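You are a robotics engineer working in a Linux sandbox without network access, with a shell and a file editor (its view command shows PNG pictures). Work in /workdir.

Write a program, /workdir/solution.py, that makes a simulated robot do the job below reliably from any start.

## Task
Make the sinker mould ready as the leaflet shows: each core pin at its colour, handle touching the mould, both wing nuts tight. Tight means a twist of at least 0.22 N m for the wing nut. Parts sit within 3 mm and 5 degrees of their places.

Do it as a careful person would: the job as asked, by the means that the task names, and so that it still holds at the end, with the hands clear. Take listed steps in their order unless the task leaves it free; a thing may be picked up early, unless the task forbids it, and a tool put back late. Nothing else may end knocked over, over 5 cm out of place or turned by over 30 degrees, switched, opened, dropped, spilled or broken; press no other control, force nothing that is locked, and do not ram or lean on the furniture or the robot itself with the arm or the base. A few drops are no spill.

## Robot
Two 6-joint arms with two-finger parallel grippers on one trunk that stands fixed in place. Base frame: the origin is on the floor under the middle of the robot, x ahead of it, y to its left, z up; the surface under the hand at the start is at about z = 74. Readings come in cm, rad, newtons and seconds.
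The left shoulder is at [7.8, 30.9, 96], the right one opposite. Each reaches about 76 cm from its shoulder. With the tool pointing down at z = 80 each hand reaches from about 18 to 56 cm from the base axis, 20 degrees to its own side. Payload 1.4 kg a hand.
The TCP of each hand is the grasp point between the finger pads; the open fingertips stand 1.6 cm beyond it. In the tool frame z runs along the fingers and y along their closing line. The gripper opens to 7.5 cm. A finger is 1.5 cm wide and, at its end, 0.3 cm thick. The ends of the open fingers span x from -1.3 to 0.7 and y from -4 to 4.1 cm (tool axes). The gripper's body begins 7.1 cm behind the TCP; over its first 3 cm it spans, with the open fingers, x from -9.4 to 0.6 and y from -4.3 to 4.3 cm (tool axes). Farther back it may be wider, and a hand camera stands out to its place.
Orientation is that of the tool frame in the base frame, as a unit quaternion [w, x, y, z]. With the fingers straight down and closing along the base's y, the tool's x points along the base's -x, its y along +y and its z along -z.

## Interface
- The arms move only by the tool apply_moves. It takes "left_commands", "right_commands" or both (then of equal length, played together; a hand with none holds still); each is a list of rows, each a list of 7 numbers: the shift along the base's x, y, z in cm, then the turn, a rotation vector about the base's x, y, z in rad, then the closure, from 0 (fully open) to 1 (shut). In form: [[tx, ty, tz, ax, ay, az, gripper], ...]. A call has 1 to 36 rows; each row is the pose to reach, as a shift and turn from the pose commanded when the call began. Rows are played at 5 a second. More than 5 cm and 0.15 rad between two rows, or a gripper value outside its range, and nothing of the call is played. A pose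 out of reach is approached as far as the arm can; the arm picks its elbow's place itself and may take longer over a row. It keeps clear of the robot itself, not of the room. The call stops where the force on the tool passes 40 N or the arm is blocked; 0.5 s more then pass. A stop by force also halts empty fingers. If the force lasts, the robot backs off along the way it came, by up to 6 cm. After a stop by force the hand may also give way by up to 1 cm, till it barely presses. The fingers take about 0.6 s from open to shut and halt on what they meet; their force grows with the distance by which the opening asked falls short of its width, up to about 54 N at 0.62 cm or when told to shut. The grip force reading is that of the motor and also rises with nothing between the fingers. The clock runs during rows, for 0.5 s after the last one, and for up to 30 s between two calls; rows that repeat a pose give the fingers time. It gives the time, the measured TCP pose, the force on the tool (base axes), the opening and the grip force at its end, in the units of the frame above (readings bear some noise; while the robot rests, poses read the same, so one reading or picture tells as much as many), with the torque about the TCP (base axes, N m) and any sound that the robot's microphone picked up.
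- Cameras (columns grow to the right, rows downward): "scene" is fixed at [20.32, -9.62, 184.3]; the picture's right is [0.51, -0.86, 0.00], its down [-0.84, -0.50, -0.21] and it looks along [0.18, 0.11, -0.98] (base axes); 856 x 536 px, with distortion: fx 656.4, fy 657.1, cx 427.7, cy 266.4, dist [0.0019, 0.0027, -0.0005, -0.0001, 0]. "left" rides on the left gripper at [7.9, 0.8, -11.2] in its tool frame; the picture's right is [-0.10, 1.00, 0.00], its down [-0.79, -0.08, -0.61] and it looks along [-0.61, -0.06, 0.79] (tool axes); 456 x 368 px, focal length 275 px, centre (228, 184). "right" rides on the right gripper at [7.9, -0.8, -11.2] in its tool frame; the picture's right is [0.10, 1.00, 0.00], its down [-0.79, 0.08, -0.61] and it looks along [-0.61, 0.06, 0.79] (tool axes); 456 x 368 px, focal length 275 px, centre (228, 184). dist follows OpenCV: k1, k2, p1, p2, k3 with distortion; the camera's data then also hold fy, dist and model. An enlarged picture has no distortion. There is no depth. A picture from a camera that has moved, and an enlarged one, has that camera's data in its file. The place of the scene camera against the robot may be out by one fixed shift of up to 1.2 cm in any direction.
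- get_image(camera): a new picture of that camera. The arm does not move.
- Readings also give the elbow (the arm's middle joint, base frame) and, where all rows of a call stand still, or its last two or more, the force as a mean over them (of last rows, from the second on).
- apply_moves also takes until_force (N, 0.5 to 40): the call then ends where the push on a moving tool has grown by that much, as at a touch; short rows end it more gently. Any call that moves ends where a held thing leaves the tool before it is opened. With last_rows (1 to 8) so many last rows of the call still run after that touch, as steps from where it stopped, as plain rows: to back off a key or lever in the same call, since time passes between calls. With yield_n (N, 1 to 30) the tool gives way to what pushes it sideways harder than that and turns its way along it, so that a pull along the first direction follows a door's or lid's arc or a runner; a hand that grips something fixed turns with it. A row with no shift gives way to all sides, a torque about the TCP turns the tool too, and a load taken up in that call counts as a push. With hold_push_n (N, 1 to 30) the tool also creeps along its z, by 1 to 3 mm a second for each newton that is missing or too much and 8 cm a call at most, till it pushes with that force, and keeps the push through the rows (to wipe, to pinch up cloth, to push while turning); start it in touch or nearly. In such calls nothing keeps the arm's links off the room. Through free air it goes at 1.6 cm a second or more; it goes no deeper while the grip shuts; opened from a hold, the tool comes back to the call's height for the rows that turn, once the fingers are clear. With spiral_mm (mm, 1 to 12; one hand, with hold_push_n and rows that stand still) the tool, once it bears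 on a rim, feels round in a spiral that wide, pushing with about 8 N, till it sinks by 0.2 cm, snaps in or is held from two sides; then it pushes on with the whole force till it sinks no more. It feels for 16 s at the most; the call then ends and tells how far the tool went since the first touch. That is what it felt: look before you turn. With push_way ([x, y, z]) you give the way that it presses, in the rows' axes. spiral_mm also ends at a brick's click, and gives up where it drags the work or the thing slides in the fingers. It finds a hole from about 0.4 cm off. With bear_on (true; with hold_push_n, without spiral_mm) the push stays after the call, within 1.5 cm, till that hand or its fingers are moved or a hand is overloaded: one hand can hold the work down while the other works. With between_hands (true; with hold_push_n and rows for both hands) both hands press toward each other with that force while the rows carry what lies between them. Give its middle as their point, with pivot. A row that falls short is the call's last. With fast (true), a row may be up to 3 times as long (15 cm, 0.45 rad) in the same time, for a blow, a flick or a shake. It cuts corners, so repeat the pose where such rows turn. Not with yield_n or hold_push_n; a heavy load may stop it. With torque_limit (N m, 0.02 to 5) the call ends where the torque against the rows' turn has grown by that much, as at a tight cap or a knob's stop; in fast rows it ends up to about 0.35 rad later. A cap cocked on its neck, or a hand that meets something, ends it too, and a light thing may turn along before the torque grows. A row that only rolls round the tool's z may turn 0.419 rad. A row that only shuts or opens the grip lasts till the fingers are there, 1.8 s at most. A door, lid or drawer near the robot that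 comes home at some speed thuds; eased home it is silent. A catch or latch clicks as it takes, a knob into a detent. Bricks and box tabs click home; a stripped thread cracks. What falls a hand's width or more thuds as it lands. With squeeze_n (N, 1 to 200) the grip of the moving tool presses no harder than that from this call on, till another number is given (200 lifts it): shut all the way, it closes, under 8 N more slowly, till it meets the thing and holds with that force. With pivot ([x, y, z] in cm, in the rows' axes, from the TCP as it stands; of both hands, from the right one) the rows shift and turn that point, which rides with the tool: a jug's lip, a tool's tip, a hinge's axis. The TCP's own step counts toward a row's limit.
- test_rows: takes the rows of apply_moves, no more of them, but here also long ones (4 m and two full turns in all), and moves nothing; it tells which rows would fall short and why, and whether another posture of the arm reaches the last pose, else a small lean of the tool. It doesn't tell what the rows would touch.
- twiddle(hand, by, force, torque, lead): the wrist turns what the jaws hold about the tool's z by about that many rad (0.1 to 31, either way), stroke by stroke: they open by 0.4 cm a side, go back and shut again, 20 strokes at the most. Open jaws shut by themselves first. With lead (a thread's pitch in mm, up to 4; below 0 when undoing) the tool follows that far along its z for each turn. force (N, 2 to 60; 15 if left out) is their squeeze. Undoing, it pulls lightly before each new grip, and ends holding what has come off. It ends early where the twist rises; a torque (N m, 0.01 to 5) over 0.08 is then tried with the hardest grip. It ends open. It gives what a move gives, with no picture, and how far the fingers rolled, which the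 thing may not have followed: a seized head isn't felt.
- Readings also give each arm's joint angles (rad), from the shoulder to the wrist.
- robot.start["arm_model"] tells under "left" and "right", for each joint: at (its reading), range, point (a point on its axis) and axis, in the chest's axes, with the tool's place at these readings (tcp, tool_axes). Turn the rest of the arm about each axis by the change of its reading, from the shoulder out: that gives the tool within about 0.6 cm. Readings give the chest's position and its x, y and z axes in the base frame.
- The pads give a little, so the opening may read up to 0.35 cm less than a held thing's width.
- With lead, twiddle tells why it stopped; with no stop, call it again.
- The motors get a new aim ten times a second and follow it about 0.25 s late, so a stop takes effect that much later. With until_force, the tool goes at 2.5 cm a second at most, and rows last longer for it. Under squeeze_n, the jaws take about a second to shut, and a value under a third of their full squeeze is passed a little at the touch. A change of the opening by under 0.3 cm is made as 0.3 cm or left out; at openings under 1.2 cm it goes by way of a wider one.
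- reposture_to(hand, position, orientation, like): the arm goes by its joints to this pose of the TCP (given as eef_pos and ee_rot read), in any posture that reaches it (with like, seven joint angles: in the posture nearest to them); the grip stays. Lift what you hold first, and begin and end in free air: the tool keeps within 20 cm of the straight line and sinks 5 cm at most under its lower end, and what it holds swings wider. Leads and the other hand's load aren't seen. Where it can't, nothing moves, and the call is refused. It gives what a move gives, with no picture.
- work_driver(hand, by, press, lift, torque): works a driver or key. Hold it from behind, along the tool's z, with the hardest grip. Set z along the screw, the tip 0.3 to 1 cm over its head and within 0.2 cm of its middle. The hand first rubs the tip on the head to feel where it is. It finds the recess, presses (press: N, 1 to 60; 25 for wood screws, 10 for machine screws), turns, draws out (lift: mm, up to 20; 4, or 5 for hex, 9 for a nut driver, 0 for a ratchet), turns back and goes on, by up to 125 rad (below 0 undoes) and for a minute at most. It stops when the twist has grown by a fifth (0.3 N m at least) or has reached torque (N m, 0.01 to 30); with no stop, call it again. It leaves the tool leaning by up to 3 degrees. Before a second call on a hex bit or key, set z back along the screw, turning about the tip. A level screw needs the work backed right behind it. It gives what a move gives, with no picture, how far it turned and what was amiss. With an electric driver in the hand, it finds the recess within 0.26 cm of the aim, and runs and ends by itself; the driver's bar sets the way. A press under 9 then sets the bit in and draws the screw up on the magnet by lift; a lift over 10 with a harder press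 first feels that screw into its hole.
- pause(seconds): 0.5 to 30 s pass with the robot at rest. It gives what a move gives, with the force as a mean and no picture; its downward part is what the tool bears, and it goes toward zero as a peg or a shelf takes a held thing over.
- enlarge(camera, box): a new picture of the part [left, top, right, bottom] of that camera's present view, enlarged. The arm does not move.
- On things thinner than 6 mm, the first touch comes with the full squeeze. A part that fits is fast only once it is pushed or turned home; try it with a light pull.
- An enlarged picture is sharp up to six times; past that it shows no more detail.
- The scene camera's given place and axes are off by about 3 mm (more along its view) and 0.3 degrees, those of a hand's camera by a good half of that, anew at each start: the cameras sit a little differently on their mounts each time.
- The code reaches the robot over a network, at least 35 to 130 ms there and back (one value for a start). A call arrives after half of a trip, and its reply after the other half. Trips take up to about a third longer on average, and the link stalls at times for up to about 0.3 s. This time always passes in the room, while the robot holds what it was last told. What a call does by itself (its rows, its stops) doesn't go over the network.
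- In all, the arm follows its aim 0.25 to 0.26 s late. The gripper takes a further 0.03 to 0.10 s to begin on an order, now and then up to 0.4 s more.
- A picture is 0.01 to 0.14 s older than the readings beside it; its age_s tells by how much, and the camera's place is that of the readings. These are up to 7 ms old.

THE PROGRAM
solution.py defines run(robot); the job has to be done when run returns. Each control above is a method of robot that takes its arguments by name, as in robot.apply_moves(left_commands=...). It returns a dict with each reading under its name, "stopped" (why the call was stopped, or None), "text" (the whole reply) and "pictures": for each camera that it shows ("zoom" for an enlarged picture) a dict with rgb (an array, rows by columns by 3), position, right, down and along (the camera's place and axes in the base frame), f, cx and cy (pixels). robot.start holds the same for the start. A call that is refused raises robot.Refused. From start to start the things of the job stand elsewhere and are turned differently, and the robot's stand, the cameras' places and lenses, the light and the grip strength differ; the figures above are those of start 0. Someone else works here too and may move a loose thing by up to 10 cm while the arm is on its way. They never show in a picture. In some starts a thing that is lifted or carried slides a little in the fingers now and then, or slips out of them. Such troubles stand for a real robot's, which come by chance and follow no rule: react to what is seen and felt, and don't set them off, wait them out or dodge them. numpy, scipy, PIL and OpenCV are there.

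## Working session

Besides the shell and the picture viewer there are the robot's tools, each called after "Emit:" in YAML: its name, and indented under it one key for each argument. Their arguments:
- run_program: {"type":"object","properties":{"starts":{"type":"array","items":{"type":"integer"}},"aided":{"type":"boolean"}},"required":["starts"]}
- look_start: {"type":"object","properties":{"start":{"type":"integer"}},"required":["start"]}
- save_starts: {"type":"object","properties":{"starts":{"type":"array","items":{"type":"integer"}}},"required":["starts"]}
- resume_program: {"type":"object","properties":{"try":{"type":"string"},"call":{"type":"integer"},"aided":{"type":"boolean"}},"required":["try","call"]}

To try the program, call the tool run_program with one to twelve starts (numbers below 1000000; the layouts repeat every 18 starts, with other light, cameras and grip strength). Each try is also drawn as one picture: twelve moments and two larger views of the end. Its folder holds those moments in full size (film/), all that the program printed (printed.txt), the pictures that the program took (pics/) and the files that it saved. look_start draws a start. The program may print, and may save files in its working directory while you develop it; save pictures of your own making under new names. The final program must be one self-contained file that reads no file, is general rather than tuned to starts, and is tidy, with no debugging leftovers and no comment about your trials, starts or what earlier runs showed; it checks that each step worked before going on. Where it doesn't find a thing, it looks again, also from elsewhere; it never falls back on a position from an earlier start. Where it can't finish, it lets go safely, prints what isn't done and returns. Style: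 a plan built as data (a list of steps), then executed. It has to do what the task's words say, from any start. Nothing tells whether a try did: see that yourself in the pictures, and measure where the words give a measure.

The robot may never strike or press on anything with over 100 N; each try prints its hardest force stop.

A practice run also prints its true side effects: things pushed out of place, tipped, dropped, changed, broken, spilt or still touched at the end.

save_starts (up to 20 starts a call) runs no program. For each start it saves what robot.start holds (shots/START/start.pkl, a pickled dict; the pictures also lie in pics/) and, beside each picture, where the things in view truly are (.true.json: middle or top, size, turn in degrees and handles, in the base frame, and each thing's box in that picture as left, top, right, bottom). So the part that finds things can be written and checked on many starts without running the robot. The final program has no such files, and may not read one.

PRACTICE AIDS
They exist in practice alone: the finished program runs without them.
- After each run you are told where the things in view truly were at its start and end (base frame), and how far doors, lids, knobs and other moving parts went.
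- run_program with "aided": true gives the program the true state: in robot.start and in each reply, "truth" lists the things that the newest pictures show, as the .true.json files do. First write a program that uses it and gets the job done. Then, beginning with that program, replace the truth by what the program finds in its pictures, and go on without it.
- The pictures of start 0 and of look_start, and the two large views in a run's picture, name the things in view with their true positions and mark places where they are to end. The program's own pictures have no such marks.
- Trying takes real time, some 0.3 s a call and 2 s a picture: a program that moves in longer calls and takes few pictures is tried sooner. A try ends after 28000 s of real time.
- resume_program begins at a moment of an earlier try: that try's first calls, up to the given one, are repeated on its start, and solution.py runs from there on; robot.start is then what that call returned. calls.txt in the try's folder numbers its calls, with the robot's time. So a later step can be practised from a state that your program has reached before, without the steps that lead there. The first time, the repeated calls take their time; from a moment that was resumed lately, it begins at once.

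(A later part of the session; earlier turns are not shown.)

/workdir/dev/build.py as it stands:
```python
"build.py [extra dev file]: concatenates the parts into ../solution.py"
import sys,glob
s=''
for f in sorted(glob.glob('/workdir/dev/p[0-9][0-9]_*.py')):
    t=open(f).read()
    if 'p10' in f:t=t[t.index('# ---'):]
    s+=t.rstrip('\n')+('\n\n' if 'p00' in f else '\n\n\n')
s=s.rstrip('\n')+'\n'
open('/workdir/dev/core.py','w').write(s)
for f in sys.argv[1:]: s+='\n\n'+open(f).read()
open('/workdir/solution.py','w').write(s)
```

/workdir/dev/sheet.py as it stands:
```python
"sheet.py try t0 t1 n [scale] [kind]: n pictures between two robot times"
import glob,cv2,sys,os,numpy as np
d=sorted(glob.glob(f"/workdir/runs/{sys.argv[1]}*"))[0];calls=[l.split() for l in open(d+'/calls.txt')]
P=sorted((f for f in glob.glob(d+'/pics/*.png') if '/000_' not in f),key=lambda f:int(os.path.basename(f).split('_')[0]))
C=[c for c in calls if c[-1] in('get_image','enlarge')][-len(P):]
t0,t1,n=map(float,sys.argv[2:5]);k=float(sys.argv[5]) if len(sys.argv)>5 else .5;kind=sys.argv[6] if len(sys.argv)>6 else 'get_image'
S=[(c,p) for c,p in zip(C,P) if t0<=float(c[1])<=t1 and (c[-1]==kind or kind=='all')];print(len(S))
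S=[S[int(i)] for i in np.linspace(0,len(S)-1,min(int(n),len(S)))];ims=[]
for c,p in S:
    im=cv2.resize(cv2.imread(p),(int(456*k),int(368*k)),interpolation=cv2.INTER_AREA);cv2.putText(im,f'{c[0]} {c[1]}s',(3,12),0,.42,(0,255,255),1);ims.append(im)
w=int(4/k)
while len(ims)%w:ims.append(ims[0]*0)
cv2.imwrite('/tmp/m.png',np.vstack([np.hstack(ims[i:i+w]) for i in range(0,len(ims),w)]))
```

```bash
cd /workdir/dev; ./S 079; for s in 661 679 697 660; do grep -E "plan_route dowel|set_down" ../runs/079_start$s/log.txt | cut -c1-210; echo; done; sed -n 175,200p p95_job.py | cut -c1-170
```

```text
== 079_start660 1507 calls 1120s
  (rec3) 119:mw (SURP1,drag1) 
  138 tip in fixture [-11.23  -0.37   2.11]
   (check1,SURP1,drag1) 
  167 tip in fixture [11.17 -0.25  2.34]
   (check1,SURP1,drag1) 
  189 tip in fixture [-11.41  -0.49   1.94]
   (check1) 195:ld 
  213 UNSETTLED grasp [-0.05 -0.01  0.15] (0.1, 0.1)
   250:rd 298:mw 298:1 
  318 UNSETTLED grasp [0.01 0.   0.11] (0.1, 0.1)
   352:2 
  371 UNSETTLED grasp [-0.05 -0.01  0.15] (0.1, 0.1)
   403:3 450:4 492:5 
  510 UNSETTLED grasp [0.04 0.01 0.13] (0.1, 0.1)
   545:6 
  563 UNSETTLED grasp [ 0.   -0.04  0.14] (0.1, 0.1)
   612:tw 612:to (regri1) 725:cb 725:lw 772:rw 821:ln 871:rn 929:lnT (take_14,tq2) 1131:rnT (take_14,tq2) 1325:mi (SURP1,drag1) 
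  1344 tip in fixture [11.51 -3.07 -0.96]
   (check1,SURP1,drag1) 
  1374 tip in fixture [-11.56  -3.01  -0.81]
   (check1,SURP1,drag1) 
  1400 tip in fixture [11.57 -3.11 -0.54]
   (check1) 1405:ha 
  1412 pushed to [-7.61 -6.09 -0.49] [-0.8 -0.1  0.5] lean 15
  1420 pushed to [-4.67 -6.13 -0.52] [-3.7  1.1  1.8] lean 15
  1427 pushed to [-1.65 -6.1  -0.24] [-2.9  0.9 -0.2] lean 15
  1437 pushed to [ 1.73 -6.15 -0.4 ] [-2.3  0.6  1.4] lean 15
  1445 pushed to [ 4.5  -6.02 -0.57] [1.6 2.5 1. ] lean 16
  1453 pushed to [ 7.48 -5.96 -0.51] [-1.2  0.3 -0.8] lean 16
  1507 The mould is ready.
== 079_start661 1916 calls 1434s
  (rec3) 111:mw (SURP1,drag1) 
  131 tip in fixture [-11.07  -0.37   2.66]
   (check1,SURP1,drag1) 
  161 tip in fixture [11.12 -0.16  2.22]
   (check1,SURP1,drag1) 
  191 tip in fixture [-11.12  -0.37   2.48]
   (check1,SURP1,drag1) 
  216 tip in fixture [11.39 -0.47  2.09]
   (check1) 222:ld 
  252 UNSETTLED align [-0.04  0.02  0.03] (0.05, 0.16)
   (touch1) 318:rd (set_d1) 444:mw 444:1 493:2 550:3 
  600 UNSETTLED align [-0.04  0.06 -0.  ] (0.05, 0.16)
   626:4 
  658 UNSETTLED align [ 0.06 -0.12  0.1 ] (0.05, 0.16)
   687:5 
  707 UNSETTLED grasp [-0.1   0.02 -0.27] (0.1, 0.1)
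   744:6 800:tw (set_d1,SURP1,drag1) 
  842 tip in fixture [-5.07 -4.4   1.51]
   (check1) 848:to (regri2) 985:cb (SURP1,drag1) 
  997 tip in fixture [-9.87 -8.76  0.37]
   (check1) 1002:lw 
  1023 UNSETTLED grasp [ 0.03  0.02 -0.13] (0.1, 0.1)
   1072:rw 1112:ln (rec2) 
  1136 left nut on its stud: the nut is not where it was
   1140:ln 1191:rn 
  1213 UNSETTLED grasp [-0.01  0.03  0.15] (0.1, 0.1)
   1253:lnT (take_14,tq2) 1463:rnT (take_14,tq2) 1674:mi (SURP1,drag1) 
  1693 tip in fixture [11.48 -3.04 -0.67]
   (check1,SURP1,drag1) 
  1718 tip in fixture [-11.54  -3.03  -0.68]
   (check1,SURP1,drag1) 
  1745 tip in fixture [11.44 -3.07 -1.04]
   (check1,SURP1,drag1) 
  1770 tip in fixture [-11.49  -3.07  -0.63]
   (check1,SURP1,drag1) 
  1794 tip in fixture [11.44 -2.98 -0.66]
   (check1,SURP1,drag1) 
  1817 tip in fixture [-11.37  -3.09  -1.03]
   (check1) 1822:ha 
  1827 pushed to [-7.44 -6.04 -0.6 ] [-7.9 -3.9 -0.6] lean 21
  1835 pushed to [-4.57 -5.97 -0.33] [-5.  -2.1  0.8] lean 20
  1844 pushed to [-1.68 -5.94 -0.49] [-7.2 -2.6  0.5] lean 16
  1851 pushed to [ 1.4  -5.9  -0.58] [-2.9 -0.7  1.1] lean 16
  1860 pushed to [ 4.3  -5.91 -0.67] [-4.8 -1.   0.9] lean 16
  1868 pushed to [ 7.44 -5.9  -0.43] [-2.   1.2  0.5] lean 16
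  1916 The mould is ready.
== 079_start679 1929 calls 1396s
  (rec3) 111:mw (SURP1,drag1) 
  132 tip in fixture [-11.21  -0.52   2.52]
   (check1,SURP1,drag1) 
  161 tip in fixture [11.25 -0.31  2.39]
   (check1,SURP1,drag1) 
  191 tip in fixture [-11.22  -0.5    2.27]
   (check1,SURP1,drag1) 
  214 tip in fixture [11.48 -0.77  2.17]
   (check1) 220:ld 
  240 UNSETTLED grasp [ 0.01 -0.    0.13] (0.1, 0.1)
  261 UNSETTLED align [-0.09  0.08 -0.01] (0.05, 0.16)
   (touch1) 316:rd 
  334 UNSETTLED grasp [ 0.07 -0.02  0.26] (0.1, 0.1)
   (set_d1) 
  423 UNSETTLED align [ 0.04 -0.05  0.04] (0.05, 0.16)
  435 UNSETTLED align [ 0.03  0.02 -0.01] (0.05, 0.16)
  447 UNSETTLED align [0.08 0.   0.06] (0.05, 0.16)
   484:mw 484:1 
  536 UNSETTLED align [-0.01  0.03  0.06] (0.05, 0.16)
  548 UNSETTLED align [-0.02  0.01  0.1 ] (0.05, 0.16)
   563:2 602:3 
  622 UNSETTLED grasp [ 0.06 -0.   -0.12] (0.1, 0.1)
   657:4 720:5 762:6 808:tw (set_d1,SURP1,drag1) 
  852 tip in fixture [-4.96 -4.25  1.81]
   (check1) 858:to 
  894 UNSETTLED grasp [ 0.01 -0.08 -0.05] (0.1, 0.1)
   (regri2,press1) 1014:cb (SURP1,drag1) 
  1026 tip in fixture [-10.07  -8.79   0.44]
   (check1) 1031:lw 1086:rw 1125:ln 
  1147 UNSETTLED grasp [ 0.03  0.04 -0.13] (0.1, 0.1)
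   1193:rn 1257:lnT (take_14,tq2) 1468:rnT (take_14,tq2) 1675:mi (SURP1,drag1) 
  1702 tip in fixture [-11.42  -3.11  -0.94]
   (check1,SURP1,drag1) 
  1729 tip in fixture [11.55 -3.12 -0.94]
   (check1,SURP1,drag1) 
  1754 tip in fixture [-11.47  -2.94   0.09]
   (check1,SURP1,drag1) 
  1782 tip in fixture [11.5  -3.12 -0.75]
   (check1,SURP1,drag1) 
  1806 tip in fixture [-11.31  -3.07  -0.82]
   (check1,SURP1,drag1) 
  1831 tip in fixture [11.48 -3.11 -1.03]
   (check1) 1836:ha 
  1841 pushed to [-7.6  -5.99 -0.45] [-0.7  1.7 -0.1] lean 21
  1848 pushed to [-4.49 -5.92 -0.3 ] [0.4 1.2 0.6] lean 19
  1857 pushed to [-1.52 -5.9  -0.48] [0.8 2.7 1.2] lean 16
  1865 pushed to [ 1.31 -5.88 -0.36] [-0.9  0.9  0.5] lean 15
  1873 pushed to [ 4.28 -5.87 -0.4 ] [-3.5  0.1  0.8] lean 16
  1881 pushed to [ 7.39 -5.83 -0.59] [-3.5  0.4 -0.7] lean 16
  1929 The mould is ready.
== 079_start697 1756 calls 1281s
  (rec3) 111:mw (SURP1,drag1) 
  130 tip in fixture [-11.11  -0.38   2.42]
   (check1,SURP1,drag1) 
  161 tip in fixture [11.22 -0.25  2.25]
   (check1,SURP1,drag1) 
  192 tip in fixture [-11.03  -0.38   2.25]
   (check1,SURP1,drag1) 
  214 tip in fixture [11.45 -0.62  2.  ]
   (check1) 220:ld 272:rd (set_d1) 354:mw 354:1 
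  374 UNSETTLED grasp [ 0.08 -0.02  0.22] (0.1, 0.1)
   408:2 456:3 
  484 UNSETTLED align [ 0.02 -0.   -0.05] (0.05, 0.16)
   530:4 582:5 632:6 693:tw (set_d1,SURP1,drag1) 
  741 tip in fixture [-5.03 -4.28  1.58]
   (check1) 747:to (regri1) 841:cb (SURP1,drag1) 
  853 tip in fixture [-10.    -8.77   0.42]
   (check1) 858:lw 917:rw 958:ln 
  984 UNSETTLED grasp [-0.03 -0.04 -0.12] (0.1, 0.1)
   1033:rn 1086:lnT (take_14,tq2) 1298:rnT (take_14,tq2) 1511:mi 
  1528 apply_moves stopped in row 4 (right hand): the arm was blocked (hand on something outside); the commanded 
   (SURP1,drag1) 
  1528 tip in fixture [11.52 -3.06 -1.16]
   (check1,SURP1,drag1) 
  1556 tip in fixture [-11.63  -3.06  -0.89]
   (check1,SURP1,drag1) 
  1584 tip in fixture [11.39 -3.09 -0.56]
   (check1,SURP1,drag1) 
  1608 tip in fixture [-11.41  -3.08  -0.79]
   (check1,SURP1,drag1) 
  1633 tip in fixture [11.55 -3.01 -0.54]
   (check1,SURP1,drag1) 
  1657 tip in fixture [-11.51  -3.04  -0.71]
   (check1) 1662:ha 
  1667 pushed to [-7.61 -5.97 -0.16] [-3.3 -0.2  0.6] lean 21
  1677 pushed to [-4.67 -5.94 -0.25] [-6.  -2.9  2. ] lean 18
  1684 pushed to [-1.54 -5.9  -0.14] [-3.8 -1.1  1. ] lean 16
  1692 pushed to [ 1.39 -5.89 -0.28] [-1.1  0.1  1.1] lean 16
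  1700 pushed to [ 4.38 -5.89 -0.33] [-1.5 -0.1  2. ] lean 15
  1708 pushed to [ 7.31 -5.86 -0.49] [-2.6  0.   0.3] lean 16
  1756 The mould is ready.
[222 160s] < plan_route dowel [46.3 15.1 75.4] tilt 1 yaw -9 left cost 0.7 lean 16 w 1.0 open 3.4 rel 2.4 goal lean 0 goal lean 17 stop None 
[318 206s] < plan_route dowel [67.  25.8 76.6] tilt 0 yaw -88 left cost 2.4 lean 36 w 1.0 open 3.4 rel 2.4 goal lean 0 goal lean 36 stop [32.   0.  75.4] 
[351 221s] < set_down ['dowel [32.1  0.2 75.4] tilt 1 yaw -132'] 
[351 221s] < plan_route dowel [32.1  0.2 75.4] tilt 1 yaw -132 right cost 0.0 lean 0 w 1.0 open 3.4 rel 2.4 goal lean 0 goal lean 0 stop None 
[828 473s] < set_down ['nut [31.8 -0.  74.5] tilt 1 yaw 44'] 

[220 162s] < plan_route dowel [46.3 15.  75.4] tilt 1 yaw -5 left cost 0.6 lean 16 w 1.0 open 3.4 rel 2.4 goal lean 0 goal lean 16 stop None 
[316 206s] < plan_route dowel [67.  25.7 76.6] tilt 0 yaw -88 left cost 2.4 lean 36 w 1.0 open 3.4 rel 2.4 goal lean 0 goal lean 36 stop [32.   0.  75.4] 
[350 222s] < set_down ['dowel [31.8  0.2 75.4] tilt 1 yaw -135'] 
[350 222s] < plan_route dowel [31.8  0.2 75.4] tilt 1 yaw -135 right cost 0.0 lean 1 w 1.0 open 3.4 rel 2.4 goal lean 0 goal lean 0 stop None 
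[837 481s] < set_down ['nut [29.9 -0.1 74.5] tilt 1 yaw 45'] 

[220 163s] < plan_route dowel [46.3 15.1 75.4] tilt 1 yaw 10 left cost 0.5 lean 16 w 1.0 open 3.4 rel 2.4 goal lean 0 goal lean 17 stop None 
[272 191s] < plan_route dowel [66.9 25.8 76.6] tilt 0 yaw -88 left cost 2.4 lean 36 w 1.0 open 3.4 rel 2.4 goal lean 0 goal lean 36 stop [32.   0.  75.4] 
[299 204s] < set_down ['dowel [32.1  0.3 75.4] tilt 1 yaw -136'] 
[299 204s] < plan_route dowel [32.1  0.3 75.4] tilt 1 yaw -136 right cost 0.0 lean 1 w 1.0 open 3.4 rel 2.4 goal lean 0 goal lean 0 stop None 
[727 433s] < set_down ['nut [30.  -0.1 74.5] tilt 1 yaw -136'] 

[195 147s] < plan_route dowel [63.9 35.8 76.6] tilt 0 yaw -87 left cost 1.8 lean 30 w 1.0 open 3.4 rel 2.4 goal lean 0 goal lean 30 stop None 
[250 176s] < plan_route dowel [64.8 -5.8 75.3] tilt 0 yaw -7 right cost 7.7 lean 42 w 1.0 open 3.4 rel 1.8 goal lean 0 goal lean 42 stop None 

        for _ in range(2):
            arm.line_to(self.mould.T @ shifted(seat, vec(0, 0.2, 1.3)) @ inv(self.held), 0.25, free=False)
            self.watch(arm, seat[:3, 3])
        self.sink(arm, shifted(seat, 0.2 * EZ))

    def regrip(self, part, miss, rise, method):
        """Grips a part that is off its seat, and brings it to so high over that by a method. Tells whether an arm could."""
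        seat, pose = part.local, nudge(part.T, turned_by(self.mould.T) @ miss)
        move = self.hold_for(part, pose, shifted(part.T, rise * EZ), firm=True)
        if move:
            part.put(self.mould, pose, spread_of((0.04, 0.15, 0.08), 1, self.mould.T))
            try:
                self.grasp(part, move)
                method(move.arm, seat)
                self.let_go(move.arm, move.release)
            except Trouble:
                self.recover()
            part.put(self.mould, self.mould.T @ seat, spread_of(0.03, 0.5))
            self.look(move.arm)
        return move is not None

    def mend(self, part, miss, attempt):
        """Brings a pin or the top home if it is just short of its seat. Tells whether that was tried."""
        clamped = any(step.method is Job.tighten and step.title in self.done for step in self.plan)
        if part.name == 'top' and not clamped and norm(miss[:2]) < 0.4 and miss[2] < 2:
            if attempt > 1 or not self.regrip(part, miss, 0.2, self.ease_down):
```

```bash
cd /workdir/dev; W=230 ./L 079_start661 800 850 "zzzz"; echo ....; W=230 ./L 079_start661 1112 1160 "zzzz"; echo ....; W=260 ./L 079_start697 1511 1535 zzzz; grep -n "def drag" -A42 p*.py | cut -c1-190; grep -n "def shove" -A28 p*.py | cut -c1-190
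```

```text
[800 457s]   sight q 0.83 n 38 [-0.07 -0.03  0.01] [-0.3  3.   0.2] sd [0.13 0.02 0.08]
[800 457s]   sight q 0.87 n 40 [-0.06 -0.03  0.02] [-0.6  2.3  0.3] sd [0.13 0.02 0.08]
[800 457s] < miss yellow pin [ 0.03 -0.06  0.02][-2.3 -0.5  0.3] [] 
[800 457s] CHECKPOINT before top within reach
[800 458s] > pick 
[804 461s]   fix clamp board right q 1.00 n 78 [-0.05 -0.48 -0.03] [-0.17 -0.1  -0.33]
[805 461s]   sight q 1.00 n 137 [ 0.   -0.03 -0.  ] [-0.4  0.   0.2] sd [0.06 0.02 0.1 ]
[807 462s]   fix clamp board right q 1.00 n 59 [ 0.03 -0.02  0.01] [ 0.06 -0.02 -0.08]
[808 462s]   sight q 0.98 n 132 [0.   0.01 0.01] [-0.   0.1  0. ] sd [0.05 0.02 0.08]
[810 463s]   fix clamp board right q 1.00 n 41 [ 0.01 -0.02  0.01] [ 0.   -0.02 -0.03]
[811 463s]   sight q 1.00 n 128 [-0.   -0.02 -0.01] [ 0. -0. -0.] sd [0.06 0.02 0.07]
[815 465s]   fix clamp board right q 1.00 n 73 [ 0.03 -0.16 -0.01] [-0.19 -0.05 -0.04]
[816 466s]   sight q 0.96 n 92 [0.01 0.   0.  ] [ 1.1  0.1 -0.4] sd [0.04 0.01 0.07]
[816 466s]   sight q 0.96 n 91 [ 0.01 -0.   -0.01] [ 1.4  0.1 -0.5] sd [0.13 0.02 0.21]
[816 466s] < pick w 1.6 held [0.15 0.   1.68] vs plan [-0.01  0.   -0.09  0.02  0.   -0.01] 
[818 469s]   fix mould right q 0.91 n 118 [0.01 0.04 0.01] [ 0.12 -0.03 -0.08]
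[819 469s]   sight q 0.93 n 89 [-0. -0. -0.] [0.2 0.  0. ] sd [0.04 0.01 0.07]
[819 469s]   sight q 0.93 n 88 [-0.02 -0.01  0.02] [ 0.4 -0.   0.1] sd [0.13 0.02 0.21]
[827 473s]   fix mould right q 0.95 n 153 [-0.06  0.17 -0.02] [ 0.17 -0.    0.01]
[828 473s]   sight q 0.70 n 98 [-0.01 -0.06  0.  ] [-0.4  1.5 -0.6] sd [0.04 0.05 0.11]
[828 473s]   sight q 0.75 n 106 [-0.03 -0.08  0.04] [-0.6  1.6 -0.5] sd [0.1  0.12 0.32]
[828 473s] < set_down ['nut [31.8 -0.  74.5] tilt 1 yaw 44'] 
[828 473s] < move_aside True 
[830 475s]   fix clamp board right q 0.97 n 91 [0.02 0.23 0.05] [0.05 0.03 0.26]
[842 485s] SURPRISE slice(54, 57, None) [0.8  0.8  0.07]
[842 485s] < drag right clamp board [-5.  -4.5  2.1] [-6.  0. -0.] play 0.0 lean 15 -> [ 56.18 -40.55] -81 F [-2.5  0.1 -0.1] 
[842 485s] tip in fixture [-5.07 -4.4   1.51]
[848 487s]   fix clamp board right q 1.00 n 131 [ 0.34  0.52 -0.1 ] [0.01 0.08 3.28]
[848 487s]   fix mould right q 0.97 n 46 [-0.07  0.03 -0.  ] [0.01 0.06 0.03]
[848 487s]   fix pin board right none 0
[848 487s] < check_fixtures [ 56.63 -40.09] -78.2 [] 
[848 487s] CHECKPOINT before top on the mould
[849 488s]   fix clamp board right q 1.00 n 133 [ 0.  0. -0.] [-0.    0.01  0.  ]
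[849 488s]   fix mould right q 0.98 n 46 [-0.01  0.   -0.  ] [0. 0. 0.]
[849 488s]   fix pin board right none 0
[850 488s] < miss dowel None [] 
....
[1112 724s]   sight q 0.86 n 50 [-0.    0.   -0.09] [-0.   0.4  0. ] sd [0.05 0.02 0.08]
[1112 724s]   sight q 0.86 n 50 [-0.    0.   -0.09] [-0.   0.4  0. ] sd [0.05 0.02 0.08]
[1112 724s] < miss washer [-0.   -0.   -0.09][-0.4  0.   0. ] [] 
[1112 724s]   sight q 0.96 n 407 [ 0.02  0.   -0.01] [-0.   0.2  0.1] sd [0.04 0.03 0.05]
[1112 724s]   sight q 0.96 n 407 [ 0.02  0.   -0.01] [-0.   0.2  0.1] sd [0.04 0.03 0.05]
[1112 724s] < miss top [-0.    0.02 -0.01][-0.2 -0.   0.1] [] 
[1112 724s] CHECKPOINT before left nut on its stud
[1113 726s]   fix mould right q 0.94 n 578 [ 0. -0.  0.] [-0.03  0.03  0.04]
[1114 726s] < miss washer None [] 
[1116 727s]   fix mould right q 0.94 n 244 [ 0.13 -0.03  0.09] [ 0.16 -0.12 -0.2 ]
[1117 728s]   sight q 0.86 n 51 [-0.01  0.01 -0.07] [-0.3  0.7  0. ] sd [0.05 0.04 0.07]
[1117 728s]   sight q 0.82 n 49 [-0.01  0.01 -0.07] [-0.3  0.7  0. ] sd [0.05 0.04 0.07]
[1117 728s] < miss washer [-0.01 -0.01 -0.07][-0.7 -0.2  0. ] [] 
[1117 729s] < plan_route nut [31.9  0.1 74.5] tilt 1 yaw 44 right cost 1.4 lean 16 w 1.7 open 4.1 rel 3.1 goal lean 0 goal lean 17 stop None 
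[1117 729s] > pick 
[1119 730s]   fix mould right q 0.94 n 233 [-0.03  0.01 -0.01] [ 0.05  0.03 -0.03]
[1120 731s]   sight q 0.00 n 0 [ 0.11 -0.05  0.09] [-0.1  0.1 -0. ] sd [0.04 0.05 0.08]
[1120 731s]   sight q 0.01 n 1 [-0.34  1.33  0.81] [-0.4  0.6 -0.8] sd [0.13 0.19 0.25]
[1122 733s]   fix mould right q 0.77 n 233 [-0.03  0.18  0.03] [ 0.2  -0.03  0.07]
[1125 735s]   fix mould right q 0.90 n 355 [-0.    0.21  0.02] [ 0.21 -0.07  0.07]
[1126 737s] recognise [31.92  0.07 74.54] -> None cpu 2.3
[1128 739s]   fix mould right q 0.93 n 391 [-0.07  0.06 -0.02] [0.08 0.07 0.  ]
[1128 739s]   fix pin board right q 0.93 n 254 [-0.02 -0.01 -0.04] [0.01 0.01 0.01]
[1128 739s]   fix clamp board right none 0
[1130 741s]   fix mould right q 0.98 n 630 [-0.01  0.02  0.01] [0.03 0.   0.01]
[1130 741s]   fix pin board right q 0.98 n 84 [-0.06  0.03 -0.04] [-0.03 -0.01  0.06]
[1130 741s]   fix clamp board right none 0
[1132 743s]   fix mould right q 0.84 n 112 [-0.01 -0.    0.01] [0.02 0.01 0.01]
[1135 745s]   fix mould right q 0.93 n 386 [-0.05  0.03 -0.02] [0.05 0.04 0.01]
[1136 748s] recognise [32.55  4.86 73.96] -> ('nut', array([32.91,  5.19, 74.6 ]), 2, -138) cpu 2.6
[1136 748s] < refind None cpu 5
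[1136 748s] X pick Astray('the nut is not where it was')
[1136 748s] left nut on its stud: the nut is not where it was
[1140 749s] < recover None 
[1140 749s] CHECKPOINT before left nut on its stud
[1141 750s]   fix mould right q 0.95 n 468 [-0.05  0.1  -0.02] [0.1  0.02 0.03]
[1141 750s]   fix pin board right q 0.78 n 139 [-0.02  0.   -0.04] [-0.03  0.01  0.03]
[1141 750s]   fix clamp board right none 0
[1142 751s]   sight q 0.89 n 57 [ 0.   -0.03 -0.04] [ 2.1 -4.2 -0.1] sd [0.06 0.01 0.06]
[1142 751s]   sight q 0.89 n 57 [ 0.   -0.03 -0.04] [ 2.  -4.2 -0.1] sd [0.06 0.01 0.06]
[1142 751s] < miss washer [ 0.03  0.   -0.04][ 4.3  1.9 -0.1] [] 
[1142 751s] < plan_route nut [32.9  5.2 74.6] tilt 2 yaw -138 right cost 1.3 lean 16 w 1.7 open 4.1 rel 3.1 goal lean 0 goal lean 17 stop None 
[1142 751s] > pick 
[1144 753s]   fix mould right q 0.88 n 186 [ 0.   -0.01  0.05] [ 0.09 -0.03 -0.07]
[1145 753s]   sight q 0.91 n 120 [-0.04  0.01  0.06] [-0.3 -0.2 -0.1] sd [0.05 0.05 0.08]
[1148 755s]   fix mould right q 0.88 n 166 [-0.03  0.06  0.03] [ 0.1  -0.02  0.05]
[1149 755s]   sight q 0.97 n 124 [0.03 0.03 0.04] [-0.2 -0.1 -0.1] sd [0.05 0.05 0.07]
[1151 756s]   fix mould right q 0.87 n 110 [-0.02 -0.04  0.01] [ 0.02  0.01 -0.04]
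[1152 756s]   sight q 0.97 n 118 [-0.   -0.02 -0.02] [-0.1 -0.1  0. ] sd [0.05 0.05 0.07]
[1156 759s]   fix mould right q 0.90 n 190 [-0.02  0.06  0.03] [ 0.1  -0.01  0.03]
[1157 760s]   sight q 0.95 n 86 [-0.06  0.01 -0.05] [ 0.4 -0.  -0.4] sd [0.04 0.01 0.07]
[1157 760s]   sight q 0.97 n 88 [-0.04  0.01 -0.09] [ 0.5  0.  -0.4] sd [0.13 0.02 0.22]
[1157 760s] < pick w 1.56 held [0.29 0.01 1.8 ] vs plan [-0.04  0.01  0.02  0.01 -0.01 -0.01] 
[1160 762s]   fix mould right q 0.91 n 352 [-0.09  0.15 -0.02] [0.11 0.08 0.07]
....
[1511 1088s] < miss washer None [] 
[1511 1088s] CHECKPOINT before mould in its place
[1513 1089s]   fix mould right q 0.92 n 253 [-0.05 -0.02 -0.  ] [ 0.03  0.06 -0.09]
[1528 1103s]   ! apply_moves stopped in row 4 (right hand): the arm was blocked (hand on something outside); the commanded pose is now the measured one
[1528 1103s] SURPRISE slice(48, 51, None) [0.8  0.8  0.07]
[1528 1103s] < drag right mould [11.5 -2.8 -1.1] [3.14 0.19 0.  ] play 1.4 lean 18 -> [ 47.21 -10.41] -82 F [-0.1 -0.5 -0.4] 
[1528 1103s] tip in fixture [11.52 -3.06 -1.16]
[1533 1106s]   fix mould right q 0.94 n 794 [ 0.21 -0.14  0.04] [ 0.22 -0.22 -0.44]
[1533 1106s]   fix clamp board right q 1.00 n 83 [ 0.03 -0.04  0.03] [-0.01 -0.   -0.07]
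[1533 1106s]   fix pin board right q 0.85 n 304 [-0.06  0.   -0.02] [ 0.02 -0.    0.08]
[1533 1106s] < check_fixtures [ 47.37 -10.53] -82.7 [] 
p93_slide.py:75:    def drag(self, arm, fixture, point, way, play):
p93_slide.py-76-        """Moves the hand that bears on a point of the fixture after so much play, and reckons how the fixture follows."""
p93_slide.py-77-        start, lever = shifted(arm.tool(), play * unit(way)), fixture.T[:3, :3] @ (point * (1, 1, 0))
p93_slide.py-78-        with contextlib.suppress(Stopped):
p93_slide.py-79-            arm.haul(way + play * unit(way))
p93_slide.py-80-        moved = gap(arm.tool(), start)[:3] * (1, 1, 0)
p93_slide.py-81-        turn = np.cross(lever, moved) / (FOOTING ** 2 + lever @ lever)
p93_slide.py-82-        fixture.forget(nudge(fixture.T, np.r_[moved + lever - rot(turn) @ lever, turn]), vec(0.8, 0.8, rad(4)))
p93_slide.py-83-
p93_slide.py-84-    def slide_to(self, fixture, goal, method):
p93_slide.py-85-        """Pulls or shoves a fixture till it is about level with a goal frame. Tells whether it is."""
p93_slide.py-86-        for part in self.parts:
p93_slide.py-87-            if part.anchor is fixture and not part.home and not self.rides_on(part, fixture):
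p93_slide.py-88-                part.put(self.pin_board, part.T, part.spread)
p93_slide.py-89-        points, way, lead = (HANDLES[fixture.name], -goal[:3, 1], 6) if method == self.pull else (FRONTS[fixture.name], goal[:3, 1], 3)
p93_slide.py-90-        least, idle = math.inf, 0
p93_slide.py-91-        while idle < 3:
p93_slide.py-92-            left = [way @ (apply(goal, point) - apply(fixture.T, point)) for point in points]
p93_slide.py-93-            if max(left) < 1.2:
p93_slide.py-94-                return True
p93_slide.py-95-            least, idle = min(least, sum(left)), idle + (sum(left) > least - 0.7)
p93_slide.py-96-            try:
p93_slide.py-97-                method(fixture, points[np.argmax(left)], way * min(max(left), max(left) - min(left) + lead))
p93_slide.py-98-            except Trouble as trouble:
p93_slide.py-99-                print('sliding the %s: %s' % (fixture.name, trouble))
p93_slide.py-100-                self.recover()
p93_slide.py-101-            self.check_fixtures([fixture])
p93_slide.py-102-        return False
p93_slide.py-103-
p93_slide.py-104-    def rides_on(self, part, fixture):
p93_slide.py-105-        under = part.middle() * (1, 1, 0) + (TABLE + 0.5) * EZ
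p93_slide.py-106-        return fixture.shape.distances(fixture.T, under[None])[0] < 0
p93_slide.py:65:    def shove(self, fixture, front, way):
p93_slide.py-66-        """Pushes a point of the front along."""
p93_slide.py-67-        with self.finger_at(fixture, front, norm(way)) as (arm, play):
p93_slide.py-68-            self.drag(arm, fixture, front, norm(way) * fixture.T[:3, 1], play)
p93_slide.py-69-
p93_slide.py-70-    def push_home(self, pin):
p93_slide.py-71-        """Pushes lightly on the handle of a pin in the closed mould."""
p93_slide.py-72-        with self.finger_at(self.mould, pin.local[:3, 3] + (0, -3.8, -0.25), 1) as (arm, play):
p93_slide.py-73-            arm.line_to(shifted(arm.tool(), (play + 2) * self.mould.T[:3, 1]), 0.3, free=False)
p93_slide.py-74-
p93_slide.py-75-    def drag(self, arm, fixture, point, way, play):
p93_slide.py-76-        """Moves the hand that bears on a point of the fixture after so much play, and reckons how the fixture follows."""
p93_slide.py-77-        start, lever = shifted(arm.tool(), play * unit(way)), fixture.T[:3, :3] @ (point * (1, 1, 0))
p93_slide.py-78-        with contextlib.suppress(Stopped):
p93_slide.py-79-            arm.haul(way + play * unit(way))
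p93_slide.py-80-        moved = gap(arm.tool(), start)[:3] * (1, 1, 0)
p93_slide.py-81-        turn = np.cross(lever, moved) / (FOOTING ** 2 + lever @ lever)
p93_slide.py-82-        fixture.forget(nudge(fixture.T, np.r_[moved + lever - rot(turn) @ lever, turn]), vec(0.8, 0.8, rad(4)))
p93_slide.py-83-
p93_slide.py-84-    def slide_to(self, fixture, goal, method):
p93_slide.py-85-        """Pulls or shoves a fixture till it is about level with a goal frame. Tells whether it is."""
p93_slide.py-86-        for part in self.parts:
p93_slide.py-87-            if part.anchor is fixture and not part.home and not self.rides_on(part, fixture):
p93_slide.py-88-                part.put(self.pin_board, part.T, part.spread)
p93_slide.py-89-        points, way, lead = (HANDLES[fixture.name], -goal[:3, 1], 6) if method == self.pull else (FRONTS[fixture.name], goal[:3, 1], 3)
p93_slide.py-90-        least, idle = math.inf, 0
p93_slide.py-91-        while idle < 3:
p93_slide.py-92-            left = [way @ (apply(goal, point) - apply(fixture.T, point)) for point in points]
p93_slide.py-93-            if max(left) < 1.2:
```

```bash
cd /workdir/dev; awk '$1==1112||$1==1140' ../runs/079_start661/calls.txt; T=$(awk '$1==1112{print $2}' ../runs/079_start661/calls.txt); U=$(awk '$1==1150{print $2}' ../runs/079_start661/calls.txt); python sheet.py 079_start661 $T $U 12 1.0 all
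```

```text
1112 1321.0 s enlarge
1140 1358.9 s reposture_to
23
```

View /tmp/m.png

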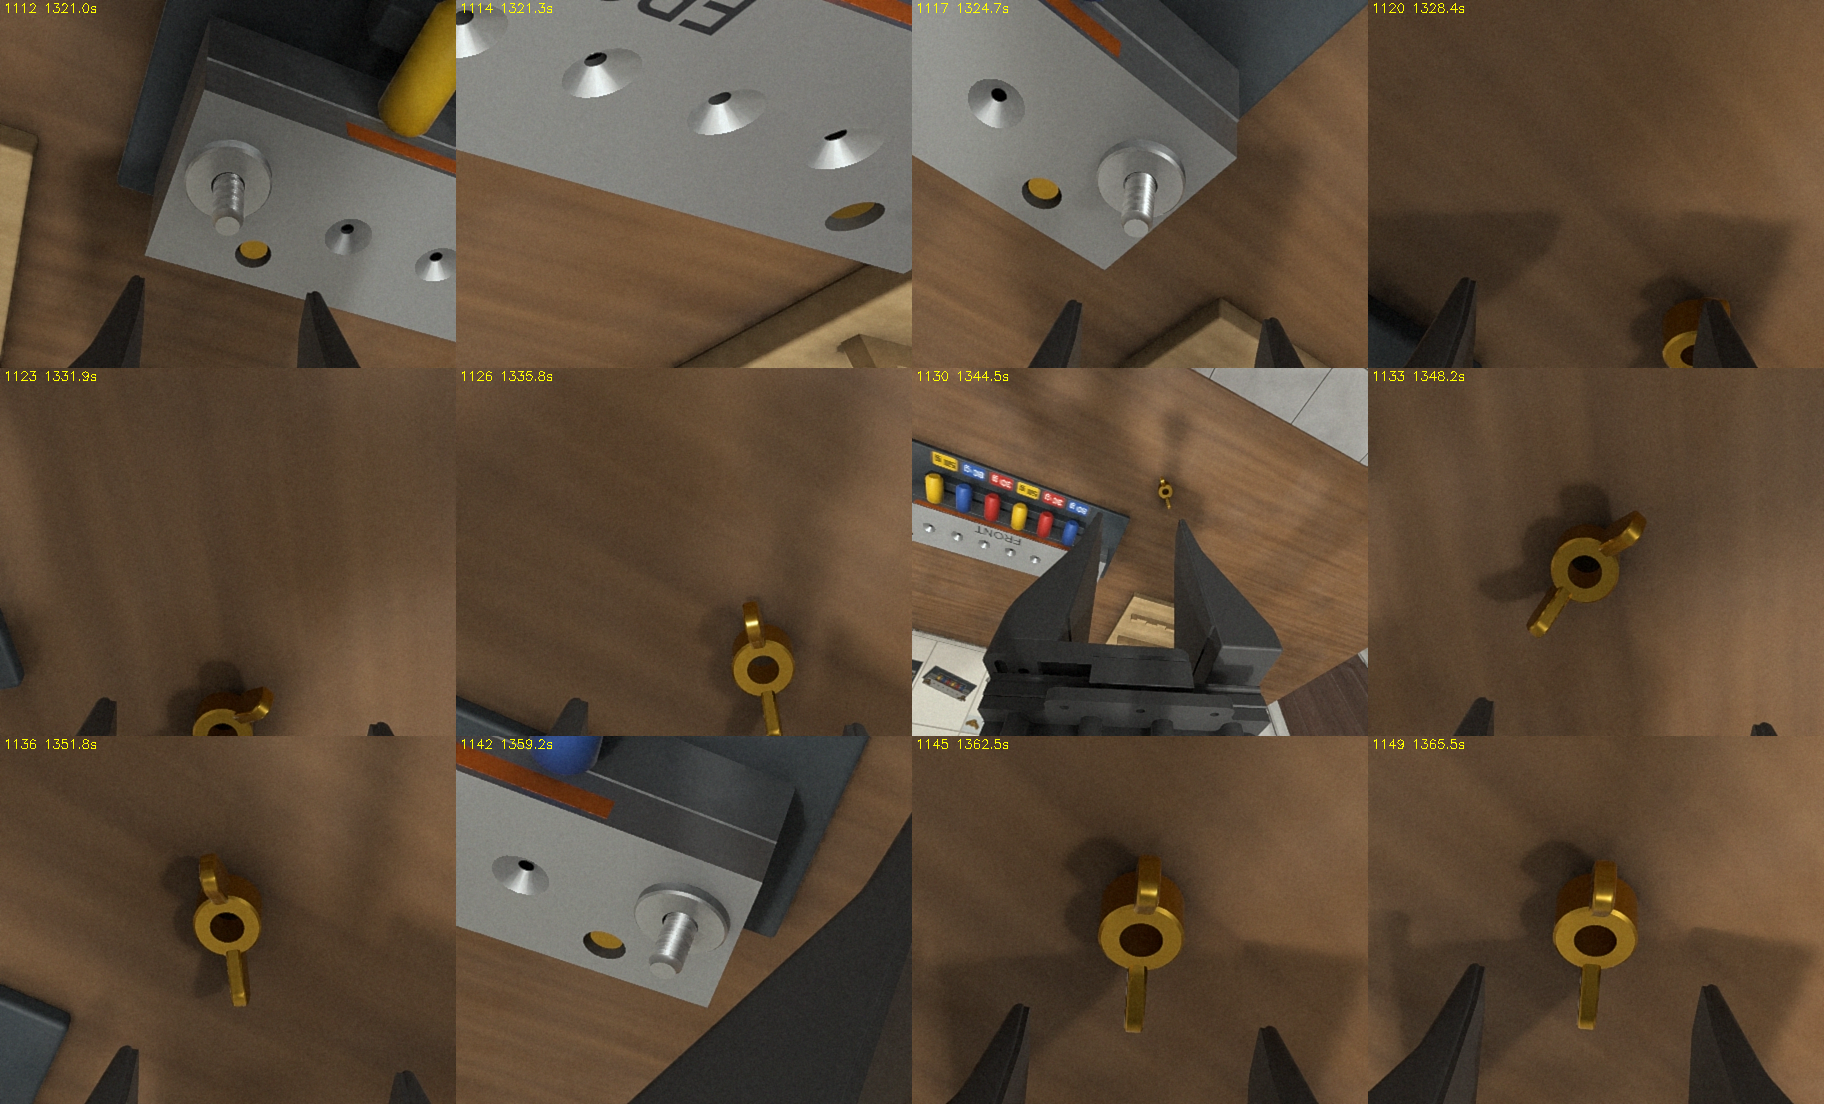

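```bash
cd /workdir/dev; python build.py; cp ../solution.py cand_080.py; diff good_077.py ../solution.py; python -m pyflakes ../solution.py 2>&1 | head; grep -n -E "open\(|pickle|truth|log\(|imwrite|/workdir|/tmp" ../solution.py | head; awk 'length>150' ../solution.py | wc -l; ls ../runs | sed 's/.*start//' | sort -n | uniq | awk '$1>=630' | tr '\n' ' '
```

```text
1311c1311,1317
< def placings(arm, held, goals, width, things):
---
> def clumsiness(arm, T):
>     """The cost of fitting a part with the arm stretched out or the hand laid flat, where it is hard to steer and to see."""
>     elbow = (inverse(arm.hand, T)[0] - arm.error())[2]
>     return (max(0.0, -38 - deg(elbow)) / 4) ** 2 + max(0.0, deg(tilt_of(T @ FLIP)) - 38) / 2
> 
> 
> def placings(arm, held, goals, width, things, firm=False):
1318c1324
<             ranked.append((cost, i, T))
---
>             ranked.append((cost + (clumsiness(arm, T) if firm else 0), i, T))
1362c1368
<             known[key] = placings(arm, held, goals(held), pinch.width, things), held
---
>             known[key] = placings(arm, held, goals(held), pinch.width, things, firm), held
python3.13: No module named pyflakes
931:    r, g, b = np.moveaxis(np.log(np.asarray(rgb, np.float32) + 12), -1, 0)
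0
631 632 633 634 635 638 639 640 641 642 643 644 645 646 647 648 649 650 660 661 679 697 
```

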